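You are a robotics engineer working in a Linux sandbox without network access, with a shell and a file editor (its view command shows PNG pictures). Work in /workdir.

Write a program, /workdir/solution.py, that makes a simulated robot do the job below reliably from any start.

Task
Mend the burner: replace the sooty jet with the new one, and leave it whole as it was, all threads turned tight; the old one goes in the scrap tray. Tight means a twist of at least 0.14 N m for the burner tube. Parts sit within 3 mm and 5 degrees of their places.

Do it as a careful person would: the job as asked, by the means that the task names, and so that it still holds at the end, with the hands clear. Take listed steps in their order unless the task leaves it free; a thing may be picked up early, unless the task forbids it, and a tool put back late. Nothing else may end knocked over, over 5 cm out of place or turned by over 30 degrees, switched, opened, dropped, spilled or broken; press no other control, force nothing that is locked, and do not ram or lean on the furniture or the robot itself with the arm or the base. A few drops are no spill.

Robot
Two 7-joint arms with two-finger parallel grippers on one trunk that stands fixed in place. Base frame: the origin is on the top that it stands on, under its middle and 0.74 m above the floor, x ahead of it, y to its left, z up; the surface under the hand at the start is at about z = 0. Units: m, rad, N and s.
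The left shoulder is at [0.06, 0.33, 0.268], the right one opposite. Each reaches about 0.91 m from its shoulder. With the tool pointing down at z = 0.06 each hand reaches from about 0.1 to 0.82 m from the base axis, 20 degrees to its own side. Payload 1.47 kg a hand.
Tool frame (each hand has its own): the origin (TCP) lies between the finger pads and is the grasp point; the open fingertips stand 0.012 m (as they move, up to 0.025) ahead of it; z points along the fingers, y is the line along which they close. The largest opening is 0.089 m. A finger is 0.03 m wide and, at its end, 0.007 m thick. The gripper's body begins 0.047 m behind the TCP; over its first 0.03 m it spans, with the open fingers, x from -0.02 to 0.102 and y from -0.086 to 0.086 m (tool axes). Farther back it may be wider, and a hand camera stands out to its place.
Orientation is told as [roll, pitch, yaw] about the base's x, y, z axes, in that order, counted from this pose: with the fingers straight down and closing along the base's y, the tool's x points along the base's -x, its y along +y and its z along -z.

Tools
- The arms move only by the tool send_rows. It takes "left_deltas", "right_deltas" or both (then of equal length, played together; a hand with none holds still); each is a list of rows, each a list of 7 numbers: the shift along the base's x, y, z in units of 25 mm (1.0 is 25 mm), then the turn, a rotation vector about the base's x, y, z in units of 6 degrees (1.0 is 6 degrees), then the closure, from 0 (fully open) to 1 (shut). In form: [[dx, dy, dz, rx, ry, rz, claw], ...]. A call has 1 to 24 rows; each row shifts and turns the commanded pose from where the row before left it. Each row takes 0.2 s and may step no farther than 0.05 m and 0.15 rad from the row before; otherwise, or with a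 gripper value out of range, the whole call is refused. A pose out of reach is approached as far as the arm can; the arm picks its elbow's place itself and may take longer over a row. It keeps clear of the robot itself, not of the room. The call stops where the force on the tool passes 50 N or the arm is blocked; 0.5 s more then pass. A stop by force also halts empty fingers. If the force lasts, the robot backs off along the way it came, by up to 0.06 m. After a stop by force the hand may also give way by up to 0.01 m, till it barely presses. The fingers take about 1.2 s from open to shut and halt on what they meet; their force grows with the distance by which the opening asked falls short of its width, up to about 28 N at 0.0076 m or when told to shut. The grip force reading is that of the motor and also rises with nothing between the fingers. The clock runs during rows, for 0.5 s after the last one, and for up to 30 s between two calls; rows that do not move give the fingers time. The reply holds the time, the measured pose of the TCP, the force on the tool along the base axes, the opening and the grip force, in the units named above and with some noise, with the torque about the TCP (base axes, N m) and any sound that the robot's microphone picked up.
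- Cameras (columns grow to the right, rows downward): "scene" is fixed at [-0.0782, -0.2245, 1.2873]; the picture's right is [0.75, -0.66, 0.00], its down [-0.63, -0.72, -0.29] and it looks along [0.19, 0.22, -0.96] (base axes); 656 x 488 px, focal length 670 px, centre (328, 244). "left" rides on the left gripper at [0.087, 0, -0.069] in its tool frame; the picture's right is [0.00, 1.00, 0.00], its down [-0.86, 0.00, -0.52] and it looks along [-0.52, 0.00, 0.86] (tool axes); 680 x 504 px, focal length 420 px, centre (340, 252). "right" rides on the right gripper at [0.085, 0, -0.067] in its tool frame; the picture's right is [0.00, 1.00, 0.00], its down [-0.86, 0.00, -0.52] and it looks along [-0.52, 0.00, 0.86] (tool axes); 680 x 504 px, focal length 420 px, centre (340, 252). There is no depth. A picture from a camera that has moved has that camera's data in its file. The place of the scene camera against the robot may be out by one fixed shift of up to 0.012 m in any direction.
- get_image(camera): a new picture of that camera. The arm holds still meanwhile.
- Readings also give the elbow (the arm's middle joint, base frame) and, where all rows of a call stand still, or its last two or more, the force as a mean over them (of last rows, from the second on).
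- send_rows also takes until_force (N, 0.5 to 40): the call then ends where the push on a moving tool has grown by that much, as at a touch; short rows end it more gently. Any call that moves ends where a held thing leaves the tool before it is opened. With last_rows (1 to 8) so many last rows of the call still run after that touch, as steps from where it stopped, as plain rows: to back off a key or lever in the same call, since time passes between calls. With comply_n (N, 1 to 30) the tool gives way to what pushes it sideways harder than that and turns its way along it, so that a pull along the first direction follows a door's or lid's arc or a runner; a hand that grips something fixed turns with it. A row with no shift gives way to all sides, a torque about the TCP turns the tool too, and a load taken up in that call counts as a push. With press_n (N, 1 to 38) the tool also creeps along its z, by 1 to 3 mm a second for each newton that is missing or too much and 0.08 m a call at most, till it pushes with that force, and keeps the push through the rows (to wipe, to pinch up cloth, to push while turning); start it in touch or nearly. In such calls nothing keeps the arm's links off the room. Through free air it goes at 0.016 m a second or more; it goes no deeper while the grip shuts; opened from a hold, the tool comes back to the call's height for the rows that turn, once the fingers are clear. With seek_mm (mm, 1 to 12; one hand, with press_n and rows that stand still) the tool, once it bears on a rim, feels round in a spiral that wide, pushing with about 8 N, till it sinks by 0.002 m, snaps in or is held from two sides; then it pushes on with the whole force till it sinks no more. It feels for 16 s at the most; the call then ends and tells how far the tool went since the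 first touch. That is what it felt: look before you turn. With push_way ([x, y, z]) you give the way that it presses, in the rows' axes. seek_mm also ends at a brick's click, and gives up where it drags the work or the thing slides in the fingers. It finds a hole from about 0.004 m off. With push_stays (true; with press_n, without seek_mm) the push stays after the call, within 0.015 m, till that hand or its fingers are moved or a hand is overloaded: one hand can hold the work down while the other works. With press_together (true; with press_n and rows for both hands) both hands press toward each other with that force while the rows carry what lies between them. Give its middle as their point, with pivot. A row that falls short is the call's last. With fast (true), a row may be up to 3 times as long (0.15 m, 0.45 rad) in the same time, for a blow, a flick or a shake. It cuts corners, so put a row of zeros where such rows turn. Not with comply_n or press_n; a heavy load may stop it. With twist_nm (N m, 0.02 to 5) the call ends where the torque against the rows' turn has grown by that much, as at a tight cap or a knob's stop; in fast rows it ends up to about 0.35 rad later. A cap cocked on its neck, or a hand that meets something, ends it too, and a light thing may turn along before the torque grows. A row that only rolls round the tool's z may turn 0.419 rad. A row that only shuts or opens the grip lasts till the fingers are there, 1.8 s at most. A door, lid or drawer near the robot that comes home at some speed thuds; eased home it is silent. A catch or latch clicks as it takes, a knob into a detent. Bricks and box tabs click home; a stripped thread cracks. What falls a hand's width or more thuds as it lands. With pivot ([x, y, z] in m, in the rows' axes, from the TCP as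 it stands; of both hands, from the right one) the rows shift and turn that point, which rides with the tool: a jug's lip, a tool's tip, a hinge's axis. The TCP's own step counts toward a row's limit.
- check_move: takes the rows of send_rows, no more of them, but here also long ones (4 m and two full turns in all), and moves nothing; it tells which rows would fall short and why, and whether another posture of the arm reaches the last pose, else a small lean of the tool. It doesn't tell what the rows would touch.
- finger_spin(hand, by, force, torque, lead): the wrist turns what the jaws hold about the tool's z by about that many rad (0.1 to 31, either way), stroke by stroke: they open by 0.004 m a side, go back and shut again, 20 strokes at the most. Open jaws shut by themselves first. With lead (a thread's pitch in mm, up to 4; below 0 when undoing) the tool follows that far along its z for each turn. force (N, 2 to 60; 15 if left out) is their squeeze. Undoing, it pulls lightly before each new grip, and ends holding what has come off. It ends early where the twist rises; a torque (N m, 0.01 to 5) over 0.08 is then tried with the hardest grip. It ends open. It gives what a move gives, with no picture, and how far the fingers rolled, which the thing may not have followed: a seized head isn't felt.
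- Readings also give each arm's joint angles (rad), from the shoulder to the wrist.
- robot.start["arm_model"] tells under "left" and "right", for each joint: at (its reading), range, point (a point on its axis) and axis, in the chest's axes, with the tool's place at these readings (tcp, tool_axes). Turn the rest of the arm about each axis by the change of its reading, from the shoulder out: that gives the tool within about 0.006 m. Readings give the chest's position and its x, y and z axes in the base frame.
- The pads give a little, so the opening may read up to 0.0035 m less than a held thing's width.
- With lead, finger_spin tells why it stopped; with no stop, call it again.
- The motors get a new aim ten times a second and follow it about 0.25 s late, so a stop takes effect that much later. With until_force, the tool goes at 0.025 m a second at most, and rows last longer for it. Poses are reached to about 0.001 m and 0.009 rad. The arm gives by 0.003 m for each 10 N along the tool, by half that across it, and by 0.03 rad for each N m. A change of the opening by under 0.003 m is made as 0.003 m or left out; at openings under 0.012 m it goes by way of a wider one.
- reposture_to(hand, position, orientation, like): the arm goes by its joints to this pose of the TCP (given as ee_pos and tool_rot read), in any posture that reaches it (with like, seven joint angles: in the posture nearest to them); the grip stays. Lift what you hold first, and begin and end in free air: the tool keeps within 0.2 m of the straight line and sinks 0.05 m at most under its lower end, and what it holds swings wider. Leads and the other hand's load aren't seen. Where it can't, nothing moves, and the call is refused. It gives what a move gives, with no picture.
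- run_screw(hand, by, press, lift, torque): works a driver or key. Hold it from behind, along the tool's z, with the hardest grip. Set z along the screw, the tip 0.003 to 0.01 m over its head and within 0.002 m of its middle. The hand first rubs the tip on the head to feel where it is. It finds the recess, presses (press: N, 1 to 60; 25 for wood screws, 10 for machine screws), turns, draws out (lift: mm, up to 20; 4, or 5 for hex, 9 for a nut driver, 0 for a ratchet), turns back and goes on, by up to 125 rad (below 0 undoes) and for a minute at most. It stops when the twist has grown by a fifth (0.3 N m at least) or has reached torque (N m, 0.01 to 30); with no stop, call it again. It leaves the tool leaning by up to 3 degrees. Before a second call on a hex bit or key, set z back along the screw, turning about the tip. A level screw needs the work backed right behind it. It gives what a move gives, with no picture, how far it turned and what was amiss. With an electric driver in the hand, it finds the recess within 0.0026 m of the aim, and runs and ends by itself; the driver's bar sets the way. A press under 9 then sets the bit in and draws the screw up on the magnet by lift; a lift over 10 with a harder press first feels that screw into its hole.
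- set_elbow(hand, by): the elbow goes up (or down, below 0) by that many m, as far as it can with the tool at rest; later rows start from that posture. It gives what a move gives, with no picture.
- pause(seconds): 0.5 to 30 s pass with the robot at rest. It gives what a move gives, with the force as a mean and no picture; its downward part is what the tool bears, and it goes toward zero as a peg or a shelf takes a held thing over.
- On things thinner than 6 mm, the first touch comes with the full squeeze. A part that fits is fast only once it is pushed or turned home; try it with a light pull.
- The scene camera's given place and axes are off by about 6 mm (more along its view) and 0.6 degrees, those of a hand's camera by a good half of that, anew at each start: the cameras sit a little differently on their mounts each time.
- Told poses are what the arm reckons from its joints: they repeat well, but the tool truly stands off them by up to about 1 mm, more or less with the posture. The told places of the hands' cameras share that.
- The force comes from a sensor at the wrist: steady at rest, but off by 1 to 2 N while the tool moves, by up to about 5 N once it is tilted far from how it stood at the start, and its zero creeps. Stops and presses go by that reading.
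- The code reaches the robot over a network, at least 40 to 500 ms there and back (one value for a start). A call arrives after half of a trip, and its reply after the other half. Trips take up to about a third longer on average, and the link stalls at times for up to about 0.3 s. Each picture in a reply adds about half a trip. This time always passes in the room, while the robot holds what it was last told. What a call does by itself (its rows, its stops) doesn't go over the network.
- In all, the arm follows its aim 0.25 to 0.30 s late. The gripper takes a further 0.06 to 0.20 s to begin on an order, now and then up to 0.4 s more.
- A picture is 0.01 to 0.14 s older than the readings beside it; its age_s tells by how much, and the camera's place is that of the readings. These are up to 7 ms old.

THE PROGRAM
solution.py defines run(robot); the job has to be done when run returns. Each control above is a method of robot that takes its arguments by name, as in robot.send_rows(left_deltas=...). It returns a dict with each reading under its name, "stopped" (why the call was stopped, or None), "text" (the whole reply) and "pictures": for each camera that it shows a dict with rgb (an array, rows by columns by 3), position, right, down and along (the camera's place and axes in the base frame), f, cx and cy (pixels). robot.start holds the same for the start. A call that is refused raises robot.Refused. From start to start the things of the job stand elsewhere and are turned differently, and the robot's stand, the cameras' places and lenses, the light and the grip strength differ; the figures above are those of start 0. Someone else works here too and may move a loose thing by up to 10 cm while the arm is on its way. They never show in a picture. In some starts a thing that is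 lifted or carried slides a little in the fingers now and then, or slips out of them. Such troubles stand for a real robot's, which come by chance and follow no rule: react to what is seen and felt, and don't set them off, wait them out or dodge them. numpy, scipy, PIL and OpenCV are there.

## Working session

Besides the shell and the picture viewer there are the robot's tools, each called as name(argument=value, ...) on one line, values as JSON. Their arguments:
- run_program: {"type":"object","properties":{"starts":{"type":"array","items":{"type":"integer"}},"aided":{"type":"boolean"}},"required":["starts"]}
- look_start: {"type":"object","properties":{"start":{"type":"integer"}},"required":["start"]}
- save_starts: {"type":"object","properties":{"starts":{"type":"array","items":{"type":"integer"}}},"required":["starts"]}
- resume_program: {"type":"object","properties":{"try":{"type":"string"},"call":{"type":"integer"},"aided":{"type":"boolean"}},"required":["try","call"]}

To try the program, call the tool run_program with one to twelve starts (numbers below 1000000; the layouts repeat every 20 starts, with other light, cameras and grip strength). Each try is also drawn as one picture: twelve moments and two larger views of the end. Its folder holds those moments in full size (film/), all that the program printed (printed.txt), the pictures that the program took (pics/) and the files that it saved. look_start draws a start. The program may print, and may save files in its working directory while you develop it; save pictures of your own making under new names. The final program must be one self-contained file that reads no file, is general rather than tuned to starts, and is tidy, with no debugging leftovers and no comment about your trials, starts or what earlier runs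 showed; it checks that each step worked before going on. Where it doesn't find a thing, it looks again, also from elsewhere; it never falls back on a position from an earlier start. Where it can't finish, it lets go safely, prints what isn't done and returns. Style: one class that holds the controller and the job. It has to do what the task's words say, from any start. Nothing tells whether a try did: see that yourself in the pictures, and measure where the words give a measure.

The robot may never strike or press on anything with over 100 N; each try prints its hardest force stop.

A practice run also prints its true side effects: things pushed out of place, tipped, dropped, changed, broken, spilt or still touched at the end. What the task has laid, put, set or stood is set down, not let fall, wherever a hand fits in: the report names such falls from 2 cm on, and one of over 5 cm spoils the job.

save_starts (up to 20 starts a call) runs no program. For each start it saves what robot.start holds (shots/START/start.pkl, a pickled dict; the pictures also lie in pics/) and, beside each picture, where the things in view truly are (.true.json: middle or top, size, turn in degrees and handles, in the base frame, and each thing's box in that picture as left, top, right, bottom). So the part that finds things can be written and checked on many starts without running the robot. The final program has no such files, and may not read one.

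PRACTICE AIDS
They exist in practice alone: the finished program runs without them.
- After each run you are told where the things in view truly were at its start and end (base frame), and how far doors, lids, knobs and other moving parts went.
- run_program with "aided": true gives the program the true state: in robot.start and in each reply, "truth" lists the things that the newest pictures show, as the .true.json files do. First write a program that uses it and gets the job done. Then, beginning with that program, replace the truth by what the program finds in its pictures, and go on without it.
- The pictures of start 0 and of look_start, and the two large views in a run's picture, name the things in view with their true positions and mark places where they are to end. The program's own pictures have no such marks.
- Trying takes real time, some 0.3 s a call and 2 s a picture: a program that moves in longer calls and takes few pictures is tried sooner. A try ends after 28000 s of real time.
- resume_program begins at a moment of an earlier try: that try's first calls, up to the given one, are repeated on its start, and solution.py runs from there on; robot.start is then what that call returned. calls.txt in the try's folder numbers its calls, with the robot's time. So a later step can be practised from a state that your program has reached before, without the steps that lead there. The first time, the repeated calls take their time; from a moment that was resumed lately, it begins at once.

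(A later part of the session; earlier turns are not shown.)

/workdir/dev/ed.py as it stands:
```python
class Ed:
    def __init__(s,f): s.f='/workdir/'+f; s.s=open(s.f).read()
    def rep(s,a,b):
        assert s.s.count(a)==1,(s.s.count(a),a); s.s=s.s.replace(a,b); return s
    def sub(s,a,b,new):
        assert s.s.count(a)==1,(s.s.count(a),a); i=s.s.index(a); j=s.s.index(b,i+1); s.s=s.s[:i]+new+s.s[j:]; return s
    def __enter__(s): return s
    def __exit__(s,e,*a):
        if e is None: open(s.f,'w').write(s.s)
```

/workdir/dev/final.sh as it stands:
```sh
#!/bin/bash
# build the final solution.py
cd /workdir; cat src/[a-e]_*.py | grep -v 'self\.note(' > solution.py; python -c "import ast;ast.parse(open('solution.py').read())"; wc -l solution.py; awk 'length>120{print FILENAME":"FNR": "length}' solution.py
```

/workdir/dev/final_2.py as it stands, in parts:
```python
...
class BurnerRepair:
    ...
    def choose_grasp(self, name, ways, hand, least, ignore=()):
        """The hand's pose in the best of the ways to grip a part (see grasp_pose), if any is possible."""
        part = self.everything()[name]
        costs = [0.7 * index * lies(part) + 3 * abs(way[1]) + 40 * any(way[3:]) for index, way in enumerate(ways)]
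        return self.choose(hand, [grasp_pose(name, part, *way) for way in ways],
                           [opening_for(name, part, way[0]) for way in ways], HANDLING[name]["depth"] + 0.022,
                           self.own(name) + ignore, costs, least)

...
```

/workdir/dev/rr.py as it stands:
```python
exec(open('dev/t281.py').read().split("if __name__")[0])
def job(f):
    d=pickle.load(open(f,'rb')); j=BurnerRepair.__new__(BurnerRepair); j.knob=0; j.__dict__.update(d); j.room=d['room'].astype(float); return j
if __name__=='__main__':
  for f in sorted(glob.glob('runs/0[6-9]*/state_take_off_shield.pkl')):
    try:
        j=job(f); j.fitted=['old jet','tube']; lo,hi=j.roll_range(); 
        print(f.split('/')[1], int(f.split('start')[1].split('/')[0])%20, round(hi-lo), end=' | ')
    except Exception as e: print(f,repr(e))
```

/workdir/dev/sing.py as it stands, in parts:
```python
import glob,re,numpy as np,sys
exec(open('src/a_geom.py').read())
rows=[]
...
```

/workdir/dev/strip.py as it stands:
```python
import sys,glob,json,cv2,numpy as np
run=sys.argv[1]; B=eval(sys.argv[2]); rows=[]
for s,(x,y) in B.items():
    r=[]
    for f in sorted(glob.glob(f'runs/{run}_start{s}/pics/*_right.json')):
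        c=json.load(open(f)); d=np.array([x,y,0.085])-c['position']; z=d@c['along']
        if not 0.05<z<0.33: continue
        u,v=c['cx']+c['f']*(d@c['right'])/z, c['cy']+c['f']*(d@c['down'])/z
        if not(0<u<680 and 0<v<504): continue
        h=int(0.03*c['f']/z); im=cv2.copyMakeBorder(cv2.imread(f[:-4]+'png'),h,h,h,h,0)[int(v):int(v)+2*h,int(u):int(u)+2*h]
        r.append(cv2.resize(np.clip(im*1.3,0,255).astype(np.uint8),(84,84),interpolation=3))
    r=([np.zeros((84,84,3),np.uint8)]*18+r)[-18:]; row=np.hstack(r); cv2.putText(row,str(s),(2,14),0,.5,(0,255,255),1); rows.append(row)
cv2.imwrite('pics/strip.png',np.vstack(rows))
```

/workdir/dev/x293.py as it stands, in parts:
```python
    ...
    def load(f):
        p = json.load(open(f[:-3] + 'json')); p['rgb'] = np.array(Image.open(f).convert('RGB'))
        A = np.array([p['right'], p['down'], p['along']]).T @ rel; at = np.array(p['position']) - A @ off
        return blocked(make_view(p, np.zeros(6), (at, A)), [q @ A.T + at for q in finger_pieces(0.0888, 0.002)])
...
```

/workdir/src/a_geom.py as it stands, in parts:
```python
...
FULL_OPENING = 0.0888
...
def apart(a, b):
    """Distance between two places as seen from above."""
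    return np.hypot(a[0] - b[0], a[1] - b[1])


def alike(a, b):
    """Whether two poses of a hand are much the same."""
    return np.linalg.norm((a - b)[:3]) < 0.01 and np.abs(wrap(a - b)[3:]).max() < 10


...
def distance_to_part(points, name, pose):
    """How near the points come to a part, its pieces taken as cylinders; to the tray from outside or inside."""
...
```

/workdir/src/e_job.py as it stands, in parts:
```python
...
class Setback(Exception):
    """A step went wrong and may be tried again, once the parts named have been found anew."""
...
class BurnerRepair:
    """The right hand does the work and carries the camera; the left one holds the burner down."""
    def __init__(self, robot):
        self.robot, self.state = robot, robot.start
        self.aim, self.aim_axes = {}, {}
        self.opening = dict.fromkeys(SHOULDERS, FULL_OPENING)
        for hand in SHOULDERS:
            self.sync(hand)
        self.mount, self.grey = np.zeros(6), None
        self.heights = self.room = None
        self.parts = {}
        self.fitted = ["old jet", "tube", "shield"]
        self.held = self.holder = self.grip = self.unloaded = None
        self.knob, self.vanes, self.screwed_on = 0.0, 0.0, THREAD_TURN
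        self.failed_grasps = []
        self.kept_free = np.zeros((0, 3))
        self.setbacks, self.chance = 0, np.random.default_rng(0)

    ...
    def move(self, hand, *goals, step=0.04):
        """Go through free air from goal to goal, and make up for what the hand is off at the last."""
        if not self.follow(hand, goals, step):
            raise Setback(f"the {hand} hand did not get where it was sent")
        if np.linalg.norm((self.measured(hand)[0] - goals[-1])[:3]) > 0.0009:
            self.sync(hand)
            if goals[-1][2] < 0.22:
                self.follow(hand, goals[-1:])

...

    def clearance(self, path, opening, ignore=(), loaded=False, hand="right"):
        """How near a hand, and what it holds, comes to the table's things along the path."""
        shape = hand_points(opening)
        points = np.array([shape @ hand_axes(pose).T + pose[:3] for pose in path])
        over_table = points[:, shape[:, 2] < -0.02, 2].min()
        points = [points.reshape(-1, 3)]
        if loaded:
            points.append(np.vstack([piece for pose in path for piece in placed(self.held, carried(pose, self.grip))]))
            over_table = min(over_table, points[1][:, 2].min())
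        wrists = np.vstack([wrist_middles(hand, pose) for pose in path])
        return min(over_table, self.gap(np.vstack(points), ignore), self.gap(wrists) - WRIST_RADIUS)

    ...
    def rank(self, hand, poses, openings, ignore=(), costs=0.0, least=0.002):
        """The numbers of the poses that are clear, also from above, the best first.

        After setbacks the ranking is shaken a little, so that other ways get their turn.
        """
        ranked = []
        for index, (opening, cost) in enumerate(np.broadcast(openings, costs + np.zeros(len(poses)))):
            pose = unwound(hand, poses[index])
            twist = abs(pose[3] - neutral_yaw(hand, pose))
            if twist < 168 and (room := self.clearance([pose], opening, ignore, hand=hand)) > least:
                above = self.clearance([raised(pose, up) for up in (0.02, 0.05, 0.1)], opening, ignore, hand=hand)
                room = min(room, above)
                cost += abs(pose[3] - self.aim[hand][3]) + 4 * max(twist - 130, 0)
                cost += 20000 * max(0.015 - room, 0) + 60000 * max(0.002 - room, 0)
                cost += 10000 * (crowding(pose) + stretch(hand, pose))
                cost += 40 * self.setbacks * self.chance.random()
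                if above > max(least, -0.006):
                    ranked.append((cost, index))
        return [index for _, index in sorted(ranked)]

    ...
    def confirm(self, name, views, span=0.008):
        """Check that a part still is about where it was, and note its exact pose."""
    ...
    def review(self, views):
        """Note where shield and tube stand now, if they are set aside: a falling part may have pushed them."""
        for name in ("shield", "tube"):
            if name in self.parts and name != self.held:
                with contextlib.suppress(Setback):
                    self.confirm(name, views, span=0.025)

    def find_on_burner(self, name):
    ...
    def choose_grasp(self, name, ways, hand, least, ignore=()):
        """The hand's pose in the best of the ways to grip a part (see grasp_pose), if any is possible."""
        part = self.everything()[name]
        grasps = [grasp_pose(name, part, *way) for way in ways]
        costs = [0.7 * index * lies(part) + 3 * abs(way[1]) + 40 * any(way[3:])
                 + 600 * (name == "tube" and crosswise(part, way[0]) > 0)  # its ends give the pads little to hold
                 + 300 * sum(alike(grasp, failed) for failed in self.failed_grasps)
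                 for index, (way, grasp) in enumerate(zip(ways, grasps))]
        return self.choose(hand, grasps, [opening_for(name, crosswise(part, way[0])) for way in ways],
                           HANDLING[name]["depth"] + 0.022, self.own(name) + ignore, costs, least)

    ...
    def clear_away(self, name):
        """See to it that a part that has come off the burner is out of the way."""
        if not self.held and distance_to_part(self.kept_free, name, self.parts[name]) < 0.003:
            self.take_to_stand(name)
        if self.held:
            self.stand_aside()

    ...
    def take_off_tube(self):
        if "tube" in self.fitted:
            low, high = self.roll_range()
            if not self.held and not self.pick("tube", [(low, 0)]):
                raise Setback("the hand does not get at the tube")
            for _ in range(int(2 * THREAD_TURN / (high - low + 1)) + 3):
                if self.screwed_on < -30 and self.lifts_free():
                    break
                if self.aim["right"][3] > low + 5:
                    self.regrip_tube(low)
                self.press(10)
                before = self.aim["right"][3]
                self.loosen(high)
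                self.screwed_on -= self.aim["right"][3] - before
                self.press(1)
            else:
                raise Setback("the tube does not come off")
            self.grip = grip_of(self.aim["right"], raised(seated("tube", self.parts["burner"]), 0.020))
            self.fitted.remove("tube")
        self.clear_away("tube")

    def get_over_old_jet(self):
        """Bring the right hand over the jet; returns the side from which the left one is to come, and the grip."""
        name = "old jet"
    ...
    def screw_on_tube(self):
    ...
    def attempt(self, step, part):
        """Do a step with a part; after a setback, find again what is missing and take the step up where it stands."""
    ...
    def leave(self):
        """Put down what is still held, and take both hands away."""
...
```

View /workdir/pics/x.png

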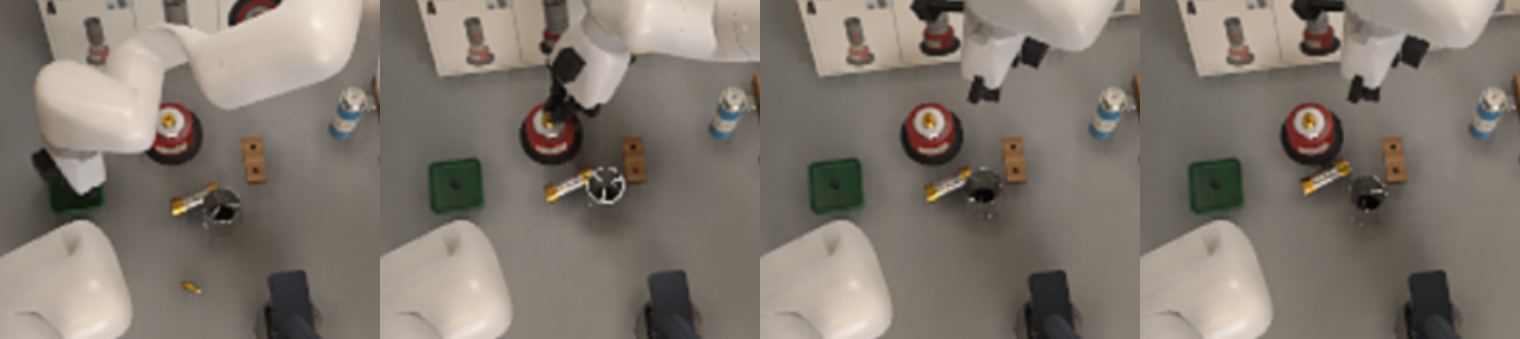

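```bash
cd /workdir; cat > /tmp/fix.py <<'EOF'
import sys; sys.path.insert(0,'dev')
from ed import Ed
with Ed('src/a_geom.py') as e:
    e.rep('''    """Whether two poses of a hand are much the same."""
    return np.linalg.norm((a - b)[:3]) < 0.01 and''','''    """Whether two poses of a hand are much the same but for their height."""
    return apart(a, b) < 0.01 and''')
with Ed('src/e_job.py') as e:
    e.rep('''            raise Setback(f"the {hand} hand did not get where it was sent")
''','''            self.failed_poses.append(goals[-1])
            if self.state["stopped"]:
                raise Setback(f"the {hand} hand was stopped on its way", *self.set_aside())
            raise Setback(f"the {hand} hand did not get where it was sent")
''')
    e.rep('''    def clearance(self, path,''','''    def set_aside(self):
        """Which of tube and shield are loose on the table, where they may have been pushed."""
        return [name for name in ("tube", "shield") if name in self.parts and name not in (self.held, *self.fitted)]

    def clearance(self, path,''')
    e.rep('''                cost += 40 * self.setbacks * self.chance.random()
''','''                cost += 300 * sum(alike(pose, failed) for failed in self.failed_poses)
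                cost += 40 * self.setbacks * self.chance.random()
''')
    e.rep('''        """Note where shield and tube stand now, if they are set aside: a falling part may have pushed them."""
        for name in ("shield", "tube"):
            if name in self.parts and name != self.held:
                with contextlib.suppress(Setback):
                    self.confirm(name, views, span=0.025)
''','''        """Note where the parts that are set aside are now."""
        for name in self.set_aside():
            with contextlib.suppress(Setback):
                self.confirm(name, views, span=0.045)
''')
    e.rep('''                 + 300 * sum(alike(grasp, failed) for failed in self.failed_grasps)
                 for index, (way, grasp) in enumerate(zip(ways, grasps))]
''','''                 for index, way in enumerate(ways)]
''')
    e.rep('''        self.clear_away("tube")

''','''        self.clear_away("tube")
        self.clear_away("shield")

''')
EOF
python /tmp/fix.py; sed -i 's/failed_grasps/failed_poses/g' src/e_job.py; grep -n "failed_poses" src/e_job.py
cat > dev/x327a.py <<'EOF'
def experiment(robot, tap, job):
    job.parts['tube'] = np.array([.2199, .1159, .0155, 105.3, 0]); job.parts['shield'] = np.array([.1846, .0806, .051, 19.5, 90])
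    job.failed_poses = []; job.opening = {'right': 0.046, 'left': FULL_OPENING}; job.vanes = 30
    def first(done=[]):
        if not done: done.append(1); raise Setback('stopped', *job.set_aside())
        job.screw_on_tube()
    print(job.attempt(first, 'tube') and job.attempt(job.put_shield_back, 'shield')); job.leave()
EOF
cat > dev/t327b.py <<'EOF'
import sys,os,json; sys.path.insert(0,"dev")
from rr import *
S=pickle.load(open('/tmp/s327.pkl','rb')); V=pickle.load(open('/tmp/v327.pkl','rb')); K=[1e3,1e3,1e3,1,1]
j=BurnerRepair.__new__(BurnerRepair); j.__dict__.update(S); j.aim={'right':np.zeros(5)}; j.note=lambda *a,**k: print(a[0],a[1],a[2]*K,round(a[3],2))
for ns in ((128,130,132,135,137,139,141,143),(304,306,308,310,312,314,316,319)):
    j.parts['tube']=np.array([.2199,.1159,.0155,105.3,0]); j.parts['shield']=np.array([.1846,.0806,.051,19.5,90]); t=time.time(); j.review([V[n] for n in ns]); print(time.time()-t)
# does the shield stand in the kept-free room only when it was pushed?
for f in sorted(glob.glob('runs/07[1-4]*/state_scrap_old_jet.pkl')):
    d=pickle.load(open(f,'rb')); print(round(1e3*distance_to_part(d['kept_free'],'shield',d['parts']['shield'])),end=' ')
EOF
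python dev/t327b.py; dev/b.sh "$(cat dev/x327.py dev/x327a.py)"
```

```text
42:        self.failed_poses = []
107:            self.failed_poses.append(goals[-1])
250:                cost += 300 * sum(alike(pose, failed) for failed in self.failed_poses)
513:            self.failed_poses.append(grasp)
521:            self.failed_poses.append(grasp)
confirm tube [219.8 116.2  15.5 105.    0. ] 0.54
confirm shield [184.5  80.7  51.   19.5  90. ] 0.57
0.39369773864746094
confirm tube [244.7 124.   15.5 108.7   0. ] 0.54
confirm shield [213.8  69.4  51.   19.5  90. ] 0.58
0.3820807933807373
29 32 27 27 28 29 28 30 30 29 28 80 14 35 33 14 28 27 29 16 26 32 32 24 7 27 25 31 36 34 15 32 19 28 31 31 26 30 29 14 
```

resume_program(try="092_start327", call=221)

```text
start 327: the program ran to its end; ended at 590 s after 162 calls; force stops 0; side effects: none; picture: runs/098_start327/film.png
truly, at the start (base frame, m): wind shield middle [0.335, 0.145, 0.109], turned -90.0 degrees; new jet middle [0.083, 0.141, 0.006], turned 170.0 degrees; burner tube middle [0.335, 0.145, 0.104], turned -90.0 degrees; scrap tray top [0.265, 0.305, 0.004], turned -90.0 degrees; burner leaflet middle [0.561, 0.114, 0.133], turned -90.0 degrees; bench burner middle [0.335, 0.145, 0.038], turned -90.0 degrees; small gas can middle [0.315, -0.135, 0.07], turned -90.0 degrees; scrap tray middle [0.265, 0.305, 0.009], turned -90.0 degrees
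truly, at the end (base frame, m): wind shield middle [0.336, 0.144, 0.109], turned -89.0 degrees; new jet middle [0.335, 0.144, 0.081], turned -90.0 degrees; burner tube middle [0.335, 0.144, 0.104], turned -41.0 degrees; sooty jet middle [0.265, 0.305, 0.019], turned -89.0 degrees; scrap tray top [0.265, 0.305, 0.004], turned -90.0 degrees; bench burner middle [0.335, 0.144, 0.038], turned -90.0 degrees; burner leaflet middle [0.561, 0.114, 0.133], turned -90.0 degrees; scrap tray middle [0.265, 0.305, 0.009], turned -90.0 degrees; small gas can middle [0.315, -0.135, 0.07], turned -90.0 degrees
Setback: stopped.
The tube is tightened with 0.26 N m.
True
```

```bash
cd /workdir; grep -E "^ *[0-9.]+ (#|.*[Ss]topped)" runs/098_start327/log.txt | cut -c1-200 | head -70
```

```text
   0.0 ## first call 0
   0.0 #! stopped
 358.8 # confirm tube [244.5 124.1  15.5 108.8   0. ] q=0.53 
 358.8 # likely shield [213.  71.  51.   0.  90.] 0.60; [277. 292.  30.   0.   0.] 0.38;
 374.2 # find shield [212.5  71.2  51.    0.   90. ] q=0.56 
 394.0 # confirm shield [213.   71.1  51.    0.   90. ] q=0.60 
 394.0 # likely tube [244. 124.  16. 107.   0.] 0.50; [562. 350.  16.  30.   0.] 0.23; [214.  84.  16. 199.   0.] 0.26; [293. 304.  19.  89.   0.] 0.29;
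 408.7 # find tube [245.1 123.3  15.5 108.5   0. ] q=0.59 
 414.4 # confirm tube [245.6 121.   15.5 108.3   0. ] q=0.54 
 432.4 r n15 {'until_force': 2.5} p=[157.4 -89.5  41.2] r=[ -0.1 -15.1 119.8] F=[0.3, 0.3, 0.0] Tz=0.04 op=28.4 q=[ 78 -21 -16 177  26  16  99] el=560 stops so far: 1, the hardest at 67 N | stopped in
 434.9 # confirm tube [147.4 -56.5  15.5 -60.8   0. ] q=0.60 
 445.8 # confirm tube [148.7 -59.7  15.5 -60.7   0. ] q=0.66 
 465.3 r n15 {'until_force': 2.5} p=[376.1  46.8  72.6] r=[ -0.2 -44.7  74.5] F=[1.0, -1.1, 1.2] Tz=0.11 op=28.8 q=[ 85  14 -37 139 119  28  45] el=542 stops so far: 1, the hardest at 67 N | stopped i
 467.6 # confirm tube [380.8  59.1  40.   74.3  90. ] q=0.65 
 471.7 # confirm tube [380.2  59.9  40.   74.3  90. ] q=0.74 
 478.9 # grip tube [336.1 145.2 155.1 146.9  90.6] q=0.37  BEFORE 
 478.9 # confirm burner [336.  144.6  38.    0.   90. ] q=0.85 
 483.2 r n10 {'until_force': 3.0} p=[334.8 144.8 154. ] r=[ -0.4   0.2 146.9] F=[0.1, 0.4, -0.6] Tz=0.02 op=28.4 q=[ 92  23 -36 105  15  57  83] el=522 stops so far: 1, the hardest at 67 N | stopped i
 493.8 # confirm burner [336.2 143.8  38.    0.   90. ] q=0.75 
 509.8 # confirm burner [336.3 143.8  38.    0.   90. ] q=0.75 
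 523.8 # confirm burner [336.1 143.7  38.    0.   90. ] q=0.73 
 541.1 # confirm burner [336.  143.7  38.    0.   90. ] q=0.74 
 553.0 r n22 {'press_n': 10, 'comply_n': 2, 'twist_nm': 0.08} p=[334.9 144.  141.7] r=[ -0.3  -0.1 135.9] F=[0.2, 0.3, 1.2] Tz=-0.12 op=28.8 q=[ 67  20  -8 106   3  54 102] el=526 stops so far: 1, the
 558.2 # torques [0.0, 0.16, 0.19, 0.21, 0.23, 0.24, 0.26]
 562.4 # confirm burner [335.9 144.4  38.    0.   90. ] q=0.88 
 562.4 # seat tube [335.9 144.2 104.9   0.   90. ] q=0.72 
 562.4 ## put_shield_back call 143
 565.7 # confirm shield [211.3  70.9  51.   43.5  90. ] q=0.58 
 575.0 # grip shield [336.9 144.9 214.9 106.4  90.2] q=0.66  BEFORE 
 575.0 # confirm burner [336.  144.1  38.    0.   90. ] q=0.87 
 581.9 r n21 {'until_force': 3.0} p=[335.2 145.5 140.8] r=[ -0.3  -0.3 106.5] F=[0.0, 0.3, 0.2] Tz=0.01 op=55.2 q=[ 69  20 -10 106   4  54 131] el=525 stops so far: 1, the hardest at 67 N | stopped in
 587.9 # confirm burner [336.1 144.3  38.    0.   90. ] q=0.90 
 587.9 # seat shield [336.6 144.6 109.6   0.   90. ] q=0.64 
```

```bash
cd /workdir; cat > /tmp/fix.py <<'EOF'
import sys; sys.path.insert(0,'dev')
from ed import Ed
with Ed('src/e_job.py') as e:
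    e.rep('''            if self.state["stopped"]:
''','''            if self.state["stopped"] and self.held not in self.fitted:
''')
EOF
python /tmp/fix.py; dev/final.sh; cp solution.py dev/final_5.py; diff dev/final_4.py solution.py
```

```text
1945 solution.py
52,53c52,53
<     """Whether two poses of a hand are much the same."""
<     return np.linalg.norm((a - b)[:3]) < 0.01 and np.abs(wrap(a - b)[3:]).max() < 10
---
>     """Whether two poses of a hand are much the same but for their height."""
>     return apart(a, b) < 0.01 and np.abs(wrap(a - b)[3:]).max() < 10
845c845
<         self.failed_grasps = []
---
>         self.failed_poses = []
909a910,912
>             self.failed_poses.append(goals[-1])
>             if self.state["stopped"] and self.held not in self.fitted:
>                 raise Setback(f"the {hand} hand was stopped on its way", *self.set_aside())
961a965,968
>     def set_aside(self):
>         """Which of tube and shield are loose on the table, where they may have been pushed."""
>         return [name for name in ("tube", "shield") if name in self.parts and name not in (self.held, *self.fitted)]
> 
1045a1053
>                 cost += 300 * sum(alike(pose, failed) for failed in self.failed_poses)
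1189,1193c1197,1200
<         """Note where shield and tube stand now, if they are set aside: a falling part may have pushed them."""
<         for name in ("shield", "tube"):
<             if name in self.parts and name != self.held:
<                 with contextlib.suppress(Setback):
<                     self.confirm(name, views, span=0.025)
---
>         """Note where the parts that are set aside are now."""
>         for name in self.set_aside():
>             with contextlib.suppress(Setback):
>                 self.confirm(name, views, span=0.045)
1275,1276c1282
<                  + 300 * sum(alike(grasp, failed) for failed in self.failed_grasps)
<                  for index, (way, grasp) in enumerate(zip(ways, grasps))]
---
>                  for index, way in enumerate(ways)]
1303c1309
<             self.failed_grasps.append(grasp)
---
>             self.failed_poses.append(grasp)
1311c1317
<             self.failed_grasps.append(grasp)
---
>             self.failed_poses.append(grasp)
1659a1666
>         self.clear_away("shield")
```

run_program(starts=[328,329,330,331,333,335,337,338,340,343,346,347])

```text
start 328: the program ran to its end; ended at 543 s after 316 calls; force stops 0; side effects: none; picture: runs/099_start328/film.png
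truly, at the start (base frame, m): wind shield middle [0.285, 0.045, 0.109], turned -90.0 degrees; new jet middle [0.239, -0.144, 0.006], turned -164.0 degrees; burner tube middle [0.285, 0.045, 0.104], turned -90.0 degrees; scrap tray top [0.215, 0.205, 0.004], turned -90.0 degrees; small gas can middle [0.265, -0.235, 0.07], turned -90.0 degrees; burner leaflet middle [0.567, 0.129, 0.133], turned -86.0 degrees; bench burner middle [0.285, 0.045, 0.038], turned -90.0 degrees; scrap tray middle [0.215, 0.205, 0.009], turned -90.0 degrees
truly, at the end (base frame, m): wind shield middle [0.282, 0.044, 0.109], turned -90.0 degrees; burner tube middle [0.282, 0.043, 0.104], turned 159.0 degrees; sooty jet middle [0.216, 0.204, 0.019], turned -89.0 degrees; scrap tray top [0.215, 0.205, 0.004], turned -90.0 degrees; bench burner middle [0.282, 0.043, 0.038], turned -89.0 degrees; scrap tray middle [0.215, 0.205, 0.009], turned -90.0 degrees; burner leaflet middle [0.567, 0.129, 0.133], turned -86.0 degrees; small gas can middle [0.265, -0.235, 0.07], turned -90.0 degrees
The tube is tightened with 0.36 N m.
Setback: the shield is not where it was.
The burner is mended.

start 329: the program ran to its end; ended at 510 s after 273 calls; force stops 0; side effects: none; picture: runs/099_start329/film.png
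truly, at the start (base frame, m): wind shield middle [0.235, 0.145, 0.109], turned -90.0 degrees; new jet middle [0.208, 0.053, 0.006], turned -87.0 degrees; burner tube middle [0.235, 0.145, 0.104], turned -90.0 degrees; scrap tray top [0.105, 0.101, 0.004], turned 51.0 degrees; burner leaflet middle [0.477, 0.26, 0.133], turned -84.0 degrees; small gas can middle [0.215, -0.135, 0.07], turned -90.0 degrees; bench burner middle [0.235, 0.145, 0.038], turned -90.0 degrees
truly, at the end (base frame, m): wind shield middle [0.233, 0.141, 0.109], turned -90.0 degrees; burner tube middle [0.233, 0.141, 0.104], turned 123.0 degrees; sooty jet middle [0.108, 0.099, 0.019], turned -30.0 degrees; scrap tray top [0.105, 0.102, 0.004], turned 51.0 degrees; bench burner middle [0.233, 0.141, 0.038], turned -87.0 degrees; scrap tray middle [0.105, 0.102, 0.009], turned 51.0 degrees; burner leaflet middle [0.477, 0.26, 0.133], turned -84.0 degrees; small gas can middle [0.215, -0.135, 0.07], turned -90.0 degrees
The tube is tightened with 0.26 N m.
The burner is mended.

start 330: the program ran to its end; ended at 412 s after 247 calls; force stops 0; side effects: none; picture: runs/099_start330/film.png
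truly, at the start (base frame, m): wind shield middle [0.335, 0.095, 0.109], turned -90.0 degrees; new jet middle [0.387, -0.098, 0.006], turned -118.0 degrees; burner tube middle [0.335, 0.095, 0.104], turned -90.0 degrees; scrap tray top [0.208, 0.05, 0.004], turned -112.0 degrees; small gas can middle [0.315, -0.185, 0.07], turned -90.0 degrees; thumbtack middle [0.245, -0.265, 0.016], turned -90.0 degrees; bench burner middle [0.335, 0.095, 0.038], turned -90.0 degrees; burner leaflet middle [0.567, 0.069, 0.133], turned -75.0 degrees; thumbtack middle [0.245, -0.305, 0.016], turned -90.0 degrees; thumbtack middle [0.245, -0.345, 0.016], turned -90.0 degrees; scrap tray middle [0.208, 0.05, 0.009], turned -112.0 degrees; refill leaflet middle [0.614, -0.395, 0.133], turned -90.0 degrees; thick adapter nozzle middle [0.245, -0.43, 0.02], turned -90.0 degrees
truly, at the end (base frame, m): wind shield middle [0.331, 0.093, 0.109], turned -91.0 degrees; new jet middle [0.332, 0.093, 0.081], turned -63.0 degrees; burner tube middle [0.332, 0.093, 0.104], turned 142.0 degrees; sooty jet middle [0.21, 0.073, 0.01], turned 27.0 degrees; scrap tray top [0.208, 0.05, 0.004], turned -112.0 degrees; bench burner middle [0.332, 0.093, 0.038], turned -90.0 degrees; burner leaflet middle [0.567, 0.069, 0.133], turned -75.0 degrees; scrap tray middle [0.208, 0.05, 0.009], turned -112.0 degrees; small gas can middle [0.315, -0.185, 0.07], turned -90.0 degrees
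The tube is tightened with 0.31 N m.
The burner is mended.

start 331: the program ran to its end; ended at 388 s after 267 calls; force stops 0; side effects: none; picture: runs/099_start331/film.png
truly, at the start (base frame, m): wind shield middle [0.285, 0.045, 0.109], turned -90.0 degrees; new jet middle [0.19, 0.121, 0.006], turned -23.0 degrees; burner tube middle [0.285, 0.045, 0.104], turned -90.0 degrees; scrap tray top [0.215, 0.205, 0.004], turned -90.0 degrees; burner leaflet middle [0.531, 0.094, 0.133], turned -86.0 degrees; scrap tray middle [0.215, 0.205, 0.009], turned -90.0 degrees; bench burner middle [0.285, 0.045, 0.038], turned -90.0 degrees; small gas can middle [0.265, -0.235, 0.07], turned -90.0 degrees
truly, at the end (base frame, m): wind shield middle [0.282, 0.045, 0.109], turned 149.0 degrees; burner tube middle [0.282, 0.045, 0.104], turned 158.0 degrees; sooty jet middle [0.215, 0.202, 0.019], turned -88.0 degrees; scrap tray top [0.215, 0.206, 0.004], turned -90.0 degrees; bench burner middle [0.282, 0.045, 0.038], turned -91.0 degrees; burner leaflet middle [0.531, 0.094, 0.133], turned -86.0 degrees; scrap tray middle [0.215, 0.206, 0.009], turned -90.0 degrees; small gas can middle [0.265, -0.235, 0.07], turned -90.0 degrees
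Setback: the right hand did not get where it was sent.
The tube is tightened with 0.39 N m.
The burner is mended.

start 333: the program ran to its end; ended at 383 s after 261 calls; force stops 0; side effects: none; picture: runs/099_start333/film.png
truly, at the start (base frame, m): wind shield middle [0.235, 0.145, 0.109], turned -90.0 degrees; new jet middle [0.274, -0.005, 0.006], turned 81.0 degrees; burner tube middle [0.235, 0.145, 0.104], turned -90.0 degrees; scrap tray top [0.091, 0.091, 0.004], turned 80.0 degrees; burner leaflet middle [0.433, 0.249, 0.133], turned -100.0 degrees; bench burner middle [0.235, 0.145, 0.038], turned -90.0 degrees; small gas can middle [0.215, -0.135, 0.07], turned -90.0 degrees
truly, at the end (base frame, m): wind shield middle [0.233, 0.141, 0.109], turned -92.0 degrees; burner tube middle [0.233, 0.141, 0.104], turned 111.0 degrees; sooty jet middle [0.093, 0.09, 0.019], turned -29.0 degrees; scrap tray top [0.091, 0.091, 0.004], turned 80.0 degrees; bench burner middle [0.233, 0.141, 0.038], turned -91.0 degrees; burner leaflet middle [0.433, 0.249, 0.133], turned -100.0 degrees; scrap tray middle [0.091, 0.091, 0.009], turned 80.0 degrees; small gas can middle [0.215, -0.135, 0.07], turned -90.0 degrees
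The tube is tightened with 0.25 N m.
The burner is mended.

start 335: the program ran to its end; ended at 564 s after 282 calls; force stops 0; side effects: none; picture: runs/099_start335/film.png
truly, at the start (base frame, m): wind shield middle [0.335, 0.145, 0.109], turned -90.0 degrees; new jet middle [0.299, 0.23, 0.006], turned -76.0 degrees; burner tube middle [0.335, 0.145, 0.104], turned -90.0 degrees; scrap tray top [0.265, 0.305, 0.004], turned -90.0 degrees; bench burner middle [0.335, 0.145, 0.038], turned -90.0 degrees; burner leaflet middle [0.579, 0.108, 0.133], turned -92.0 degrees; small gas can middle [0.315, -0.135, 0.07], turned -90.0 degrees; scrap tray middle [0.265, 0.305, 0.009], turned -90.0 degrees
truly, at the end (base frame, m): wind shield middle [0.334, 0.144, 0.109], turned -90.0 degrees; burner tube middle [0.334, 0.144, 0.104], turned 100.0 degrees; sooty jet middle [0.265, 0.306, 0.019], turned -90.0 degrees; scrap tray top [0.265, 0.305, 0.004], turned -90.0 degrees; bench burner middle [0.334, 0.144, 0.038], turned -90.0 degrees; burner leaflet middle [0.579, 0.108, 0.133], turned -92.0 degrees; scrap tray middle [0.265, 0.305, 0.009], turned -90.0 degrees
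The tube is tightened with 0.25 N m.
The burner is mended.

start 337: the program ran to its end; ended at 454 s after 308 calls; force stops 0; side effects: none; picture: runs/099_start337/film.png
truly, at the start (base frame, m): wind shield middle [0.285, 0.045, 0.109], turned -90.0 degrees; new jet middle [0.229, -0.159, 0.006], turned -23.0 degrees; burner tube middle [0.285, 0.045, 0.104], turned -90.0 degrees; scrap tray top [0.215, 0.205, 0.004], turned -90.0 degrees; burner leaflet middle [0.497, 0.166, 0.133], turned -93.0 degrees; small gas can middle [0.265, -0.235, 0.07], turned -90.0 degrees; bench burner middle [0.285, 0.045, 0.038], turned -90.0 degrees; scrap tray middle [0.215, 0.205, 0.009], turned -90.0 degrees
truly, at the end (base frame, m): wind shield middle [0.286, 0.044, 0.109], turned -90.0 degrees; burner tube middle [0.286, 0.044, 0.104], turned 78.0 degrees; sooty jet middle [0.22, 0.23, 0.01], turned 20.0 degrees; scrap tray top [0.215, 0.205, 0.004], turned -90.0 degrees; bench burner middle [0.286, 0.044, 0.038], turned -90.0 degrees; burner leaflet middle [0.497, 0.166, 0.133], turned -93.0 degrees; scrap tray middle [0.215, 0.205, 0.009], turned -90.0 degrees; small gas can middle [0.265, -0.235, 0.07], turned -90.0 degrees
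Setback: the fingers met something on the way down to the new jet.
The tube is tightened with 0.32 N m.
The burner is mended.

start 338: the program ran to its end; ended at 430 s after 289 calls; force stops 0; side effects: none; picture: runs/099_start338/film.png
truly, at the start (base frame, m): wind shield middle [0.285, 0.045, 0.109], turned -90.0 degrees; new jet middle [0.369, 0.012, 0.006], turned -11.0 degrees; burner tube middle [0.285, 0.045, 0.104], turned -90.0 degrees; scrap tray top [0.215, 0.205, 0.004], turned -90.0 degrees; burner leaflet middle [0.504, 0.003, 0.133], turned -91.0 degrees; scrap tray middle [0.215, 0.205, 0.009], turned -90.0 degrees; bench burner middle [0.285, 0.045, 0.038], turned -90.0 degrees; small gas can middle [0.265, -0.235, 0.07], turned -90.0 degrees
truly, at the end (base frame, m): wind shield middle [0.282, 0.04, 0.109], turned 150.0 degrees; new jet middle [0.282, 0.04, 0.081], turned 90.0 degrees; burner tube middle [0.282, 0.04, 0.104], turned 97.0 degrees; sooty jet middle [0.199, 0.225, 0.01], turned 71.0 degrees; scrap tray top [0.215, 0.206, 0.004], turned -90.0 degrees; bench burner middle [0.282, 0.04, 0.038], turned -88.0 degrees; burner leaflet middle [0.504, 0.003, 0.133], turned -91.0 degrees; scrap tray middle [0.215, 0.206, 0.009], turned -90.0 degrees; small gas can middle [0.265, -0.235, 0.07], turned -90.0 degrees
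The tube is tightened with 0.34 N m.
The burner is mended.

start 340: the program ran to its end; ended at 396 s after 268 calls; force stops 0; side effects: none; picture: runs/099_start340/film.png
truly, at the start (base frame, m): wind shield middle [0.285, 0.045, 0.109], turned -90.0 degrees; new jet middle [0.113, -0.131, 0.006], turned -45.0 degrees; burner tube middle [0.285, 0.045, 0.104], turned -90.0 degrees; scrap tray top [0.215, 0.205, 0.004], turned -90.0 degrees; bench burner middle [0.285, 0.045, 0.038], turned -90.0 degrees; burner leaflet middle [0.538, 0.105, 0.133], turned -84.0 degrees; small gas can middle [0.265, -0.235, 0.07], turned -90.0 degrees; scrap tray middle [0.215, 0.205, 0.009], turned -90.0 degrees
truly, at the end (base frame, m): wind shield middle [0.285, 0.044, 0.109], turned -89.0 degrees; burner tube middle [0.285, 0.045, 0.104], turned 95.0 degrees; sooty jet middle [0.204, 0.219, 0.01], turned -150.0 degrees; scrap tray top [0.215, 0.206, 0.004], turned -90.0 degrees; bench burner middle [0.285, 0.045, 0.038], turned -90.0 degrees; burner leaflet middle [0.538, 0.105, 0.133], turned -84.0 degrees; scrap tray middle [0.215, 0.206, 0.009], turned -90.0 degrees
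The tube is tightened with 0.37 N m.
The burner is mended.

start 343: the program ran to its end; ended at 429 s after 304 calls; force stops 0; side effects: none; picture: runs/099_start343/film.png
truly, at the start (base frame, m): wind shield middle [0.285, 0.045, 0.109], turned -90.0 degrees; new jet middle [0.33, -0.106, 0.006], turned 105.0 degrees; burner tube middle [0.285, 0.045, 0.104], turned -90.0 degrees; scrap tray top [0.215, 0.205, 0.004], turned -90.0 degrees; burner leaflet middle [0.495, 0.092, 0.133], turned -86.0 degrees; small gas can middle [0.265, -0.235, 0.07], turned -90.0 degrees; bench burner middle [0.285, 0.045, 0.038], turned -90.0 degrees; scrap tray middle [0.215, 0.205, 0.009], turned -90.0 degrees; thumbtack middle [0.195, -0.315, 0.016], turned -90.0 degrees; thumbtack middle [0.195, -0.355, 0.016], turned -90.0 degrees; refill leaflet middle [0.564, -0.445, 0.133], turned -90.0 degrees; thumbtack middle [0.195, -0.395, 0.016], turned -90.0 degrees
truly, at the end (base frame, m): wind shield middle [0.284, 0.043, 0.109], turned -91.0 degrees; burner tube middle [0.285, 0.044, 0.104], turned 126.0 degrees; sooty jet middle [0.197, 0.216, 0.01], turned -116.0 degrees; scrap tray top [0.215, 0.205, 0.004], turned -90.0 degrees; bench burner middle [0.285, 0.044, 0.038], turned -89.0 degrees; burner leaflet middle [0.495, 0.092, 0.133], turned -86.0 degrees; scrap tray middle [0.215, 0.205, 0.009], turned -90.0 degrees; small gas can middle [0.265, -0.235, 0.07], turned -90.0 degrees
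The tube is tightened with 0.25 N m.
Setback: the shield is not where it was.
The burner is mended.

start 346: the program ran to its end; ended at 415 s after 263 calls; force stops 0; side effects: none; picture: runs/099_start346/film.png
truly, at the start (base frame, m): wind shield middle [0.335, 0.145, 0.109], turned -90.0 degrees; new jet middle [0.066, 0.158, 0.006], turned 38.0 degrees; burner tube middle [0.335, 0.145, 0.104], turned -90.0 degrees; scrap tray top [0.265, 0.305, 0.004], turned -90.0 degrees; small gas can middle [0.315, -0.135, 0.07], turned -90.0 degrees; burner leaflet middle [0.509, 0.117, 0.133], turned -89.0 degrees; bench burner middle [0.335, 0.145, 0.038], turned -90.0 degrees; scrap tray middle [0.265, 0.305, 0.009], turned -90.0 degrees; thumbtack middle [0.245, -0.215, 0.016], turned -90.0 degrees
truly, at the end (base frame, m): wind shield middle [0.334, 0.143, 0.109], turned -90.0 degrees; burner tube middle [0.335, 0.144, 0.104], turned 117.0 degrees; sooty jet middle [0.267, 0.305, 0.019], turned -89.0 degrees; scrap tray top [0.265, 0.305, 0.004], turned -90.0 degrees; burner leaflet middle [0.509, 0.117, 0.133], turned -89.0 degrees; bench burner middle [0.335, 0.144, 0.038], turned -91.0 degrees; scrap tray middle [0.265, 0.305, 0.009], turned -90.0 degrees; small gas can middle [0.315, -0.135, 0.07], turned -90.0 degrees
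The tube is tightened with 0.32 N m.
The burner is mended.

start 347: the program ran to its end; ended at 800 s after 486 calls; force stops 0; side effects: none; picture: runs/099_start347/film.png
truly, at the start (base frame, m): wind shield middle [0.335, 0.145, 0.109], turned -90.0 degrees; new jet middle [0.082, 0.141, 0.006], turned 170.0 degrees; burner tube middle [0.335, 0.145, 0.104], turned -90.0 degrees; scrap tray top [0.265, 0.305, 0.004], turned -90.0 degrees; burner leaflet middle [0.561, 0.114, 0.133], turned -90.0 degrees; bench burner middle [0.335, 0.145, 0.038], turned -90.0 degrees; small gas can middle [0.315, -0.135, 0.07], turned -90.0 degrees; scrap tray middle [0.265, 0.305, 0.009], turned -90.0 degrees
truly, at the end (base frame, m): wind shield middle [0.33, 0.141, 0.109], turned -90.0 degrees; burner tube middle [0.33, 0.142, 0.104], turned 126.0 degrees; sooty jet middle [0.263, 0.306, 0.019], turned -89.0 degrees; scrap tray top [0.265, 0.305, 0.004], turned -90.0 degrees; bench burner middle [0.33, 0.142, 0.038], turned -90.0 degrees; burner leaflet middle [0.561, 0.114, 0.133], turned -90.0 degrees; scrap tray middle [0.265, 0.305, 0.009], turned -90.0 degrees
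Setback: the new jet is not where it was.
Setback: the new jet did not find its socket.
The tube is tightened with 0.32 N m.
The burner is mended.
```

```bash
cd /workdir && cmp solution.py dev/final_5.py && echo same && timeout 120 python dev/strip.py 099 "{328:(.282,.043),329:(.233,.141),330:(.332,.093),331:(.282,.045),333:(.233,.141),335:(.334,.144),337:(.286,.044),338:(.282,.04),340:(.285,.045),343:(.285,.044),346:(.335,.144),347:(.33,.142)}"; ls -la pics/strip.png
```

```text
same
-rw-r--r-- 1 agent agent 2719206 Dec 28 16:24 pics/strip.png
```

View /workdir/pics/strip.png

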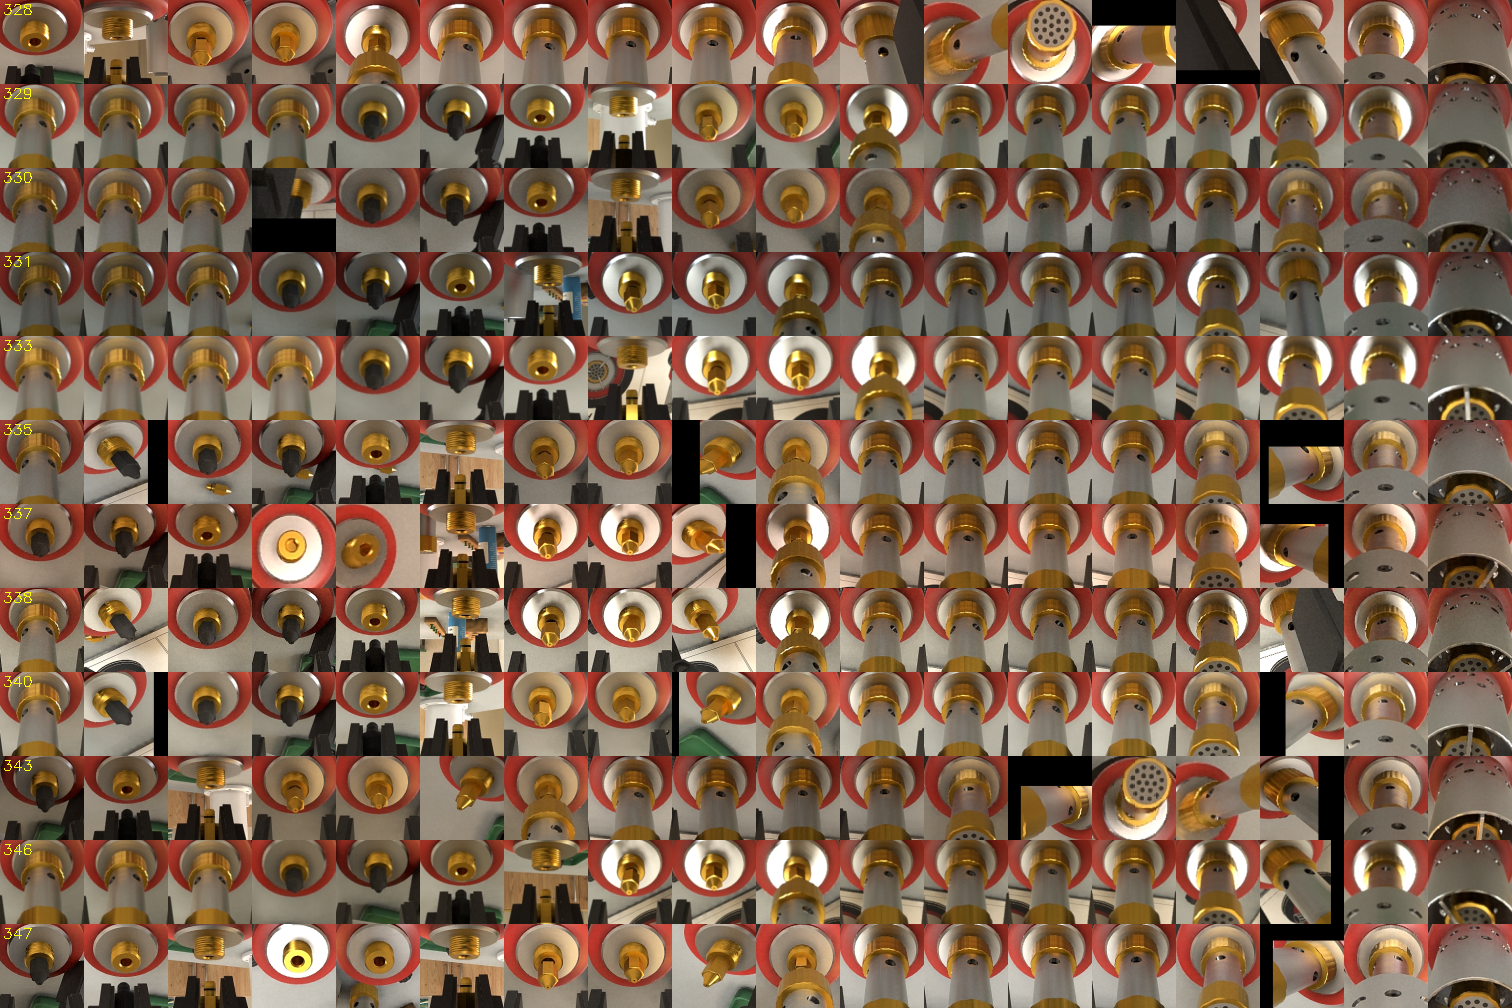

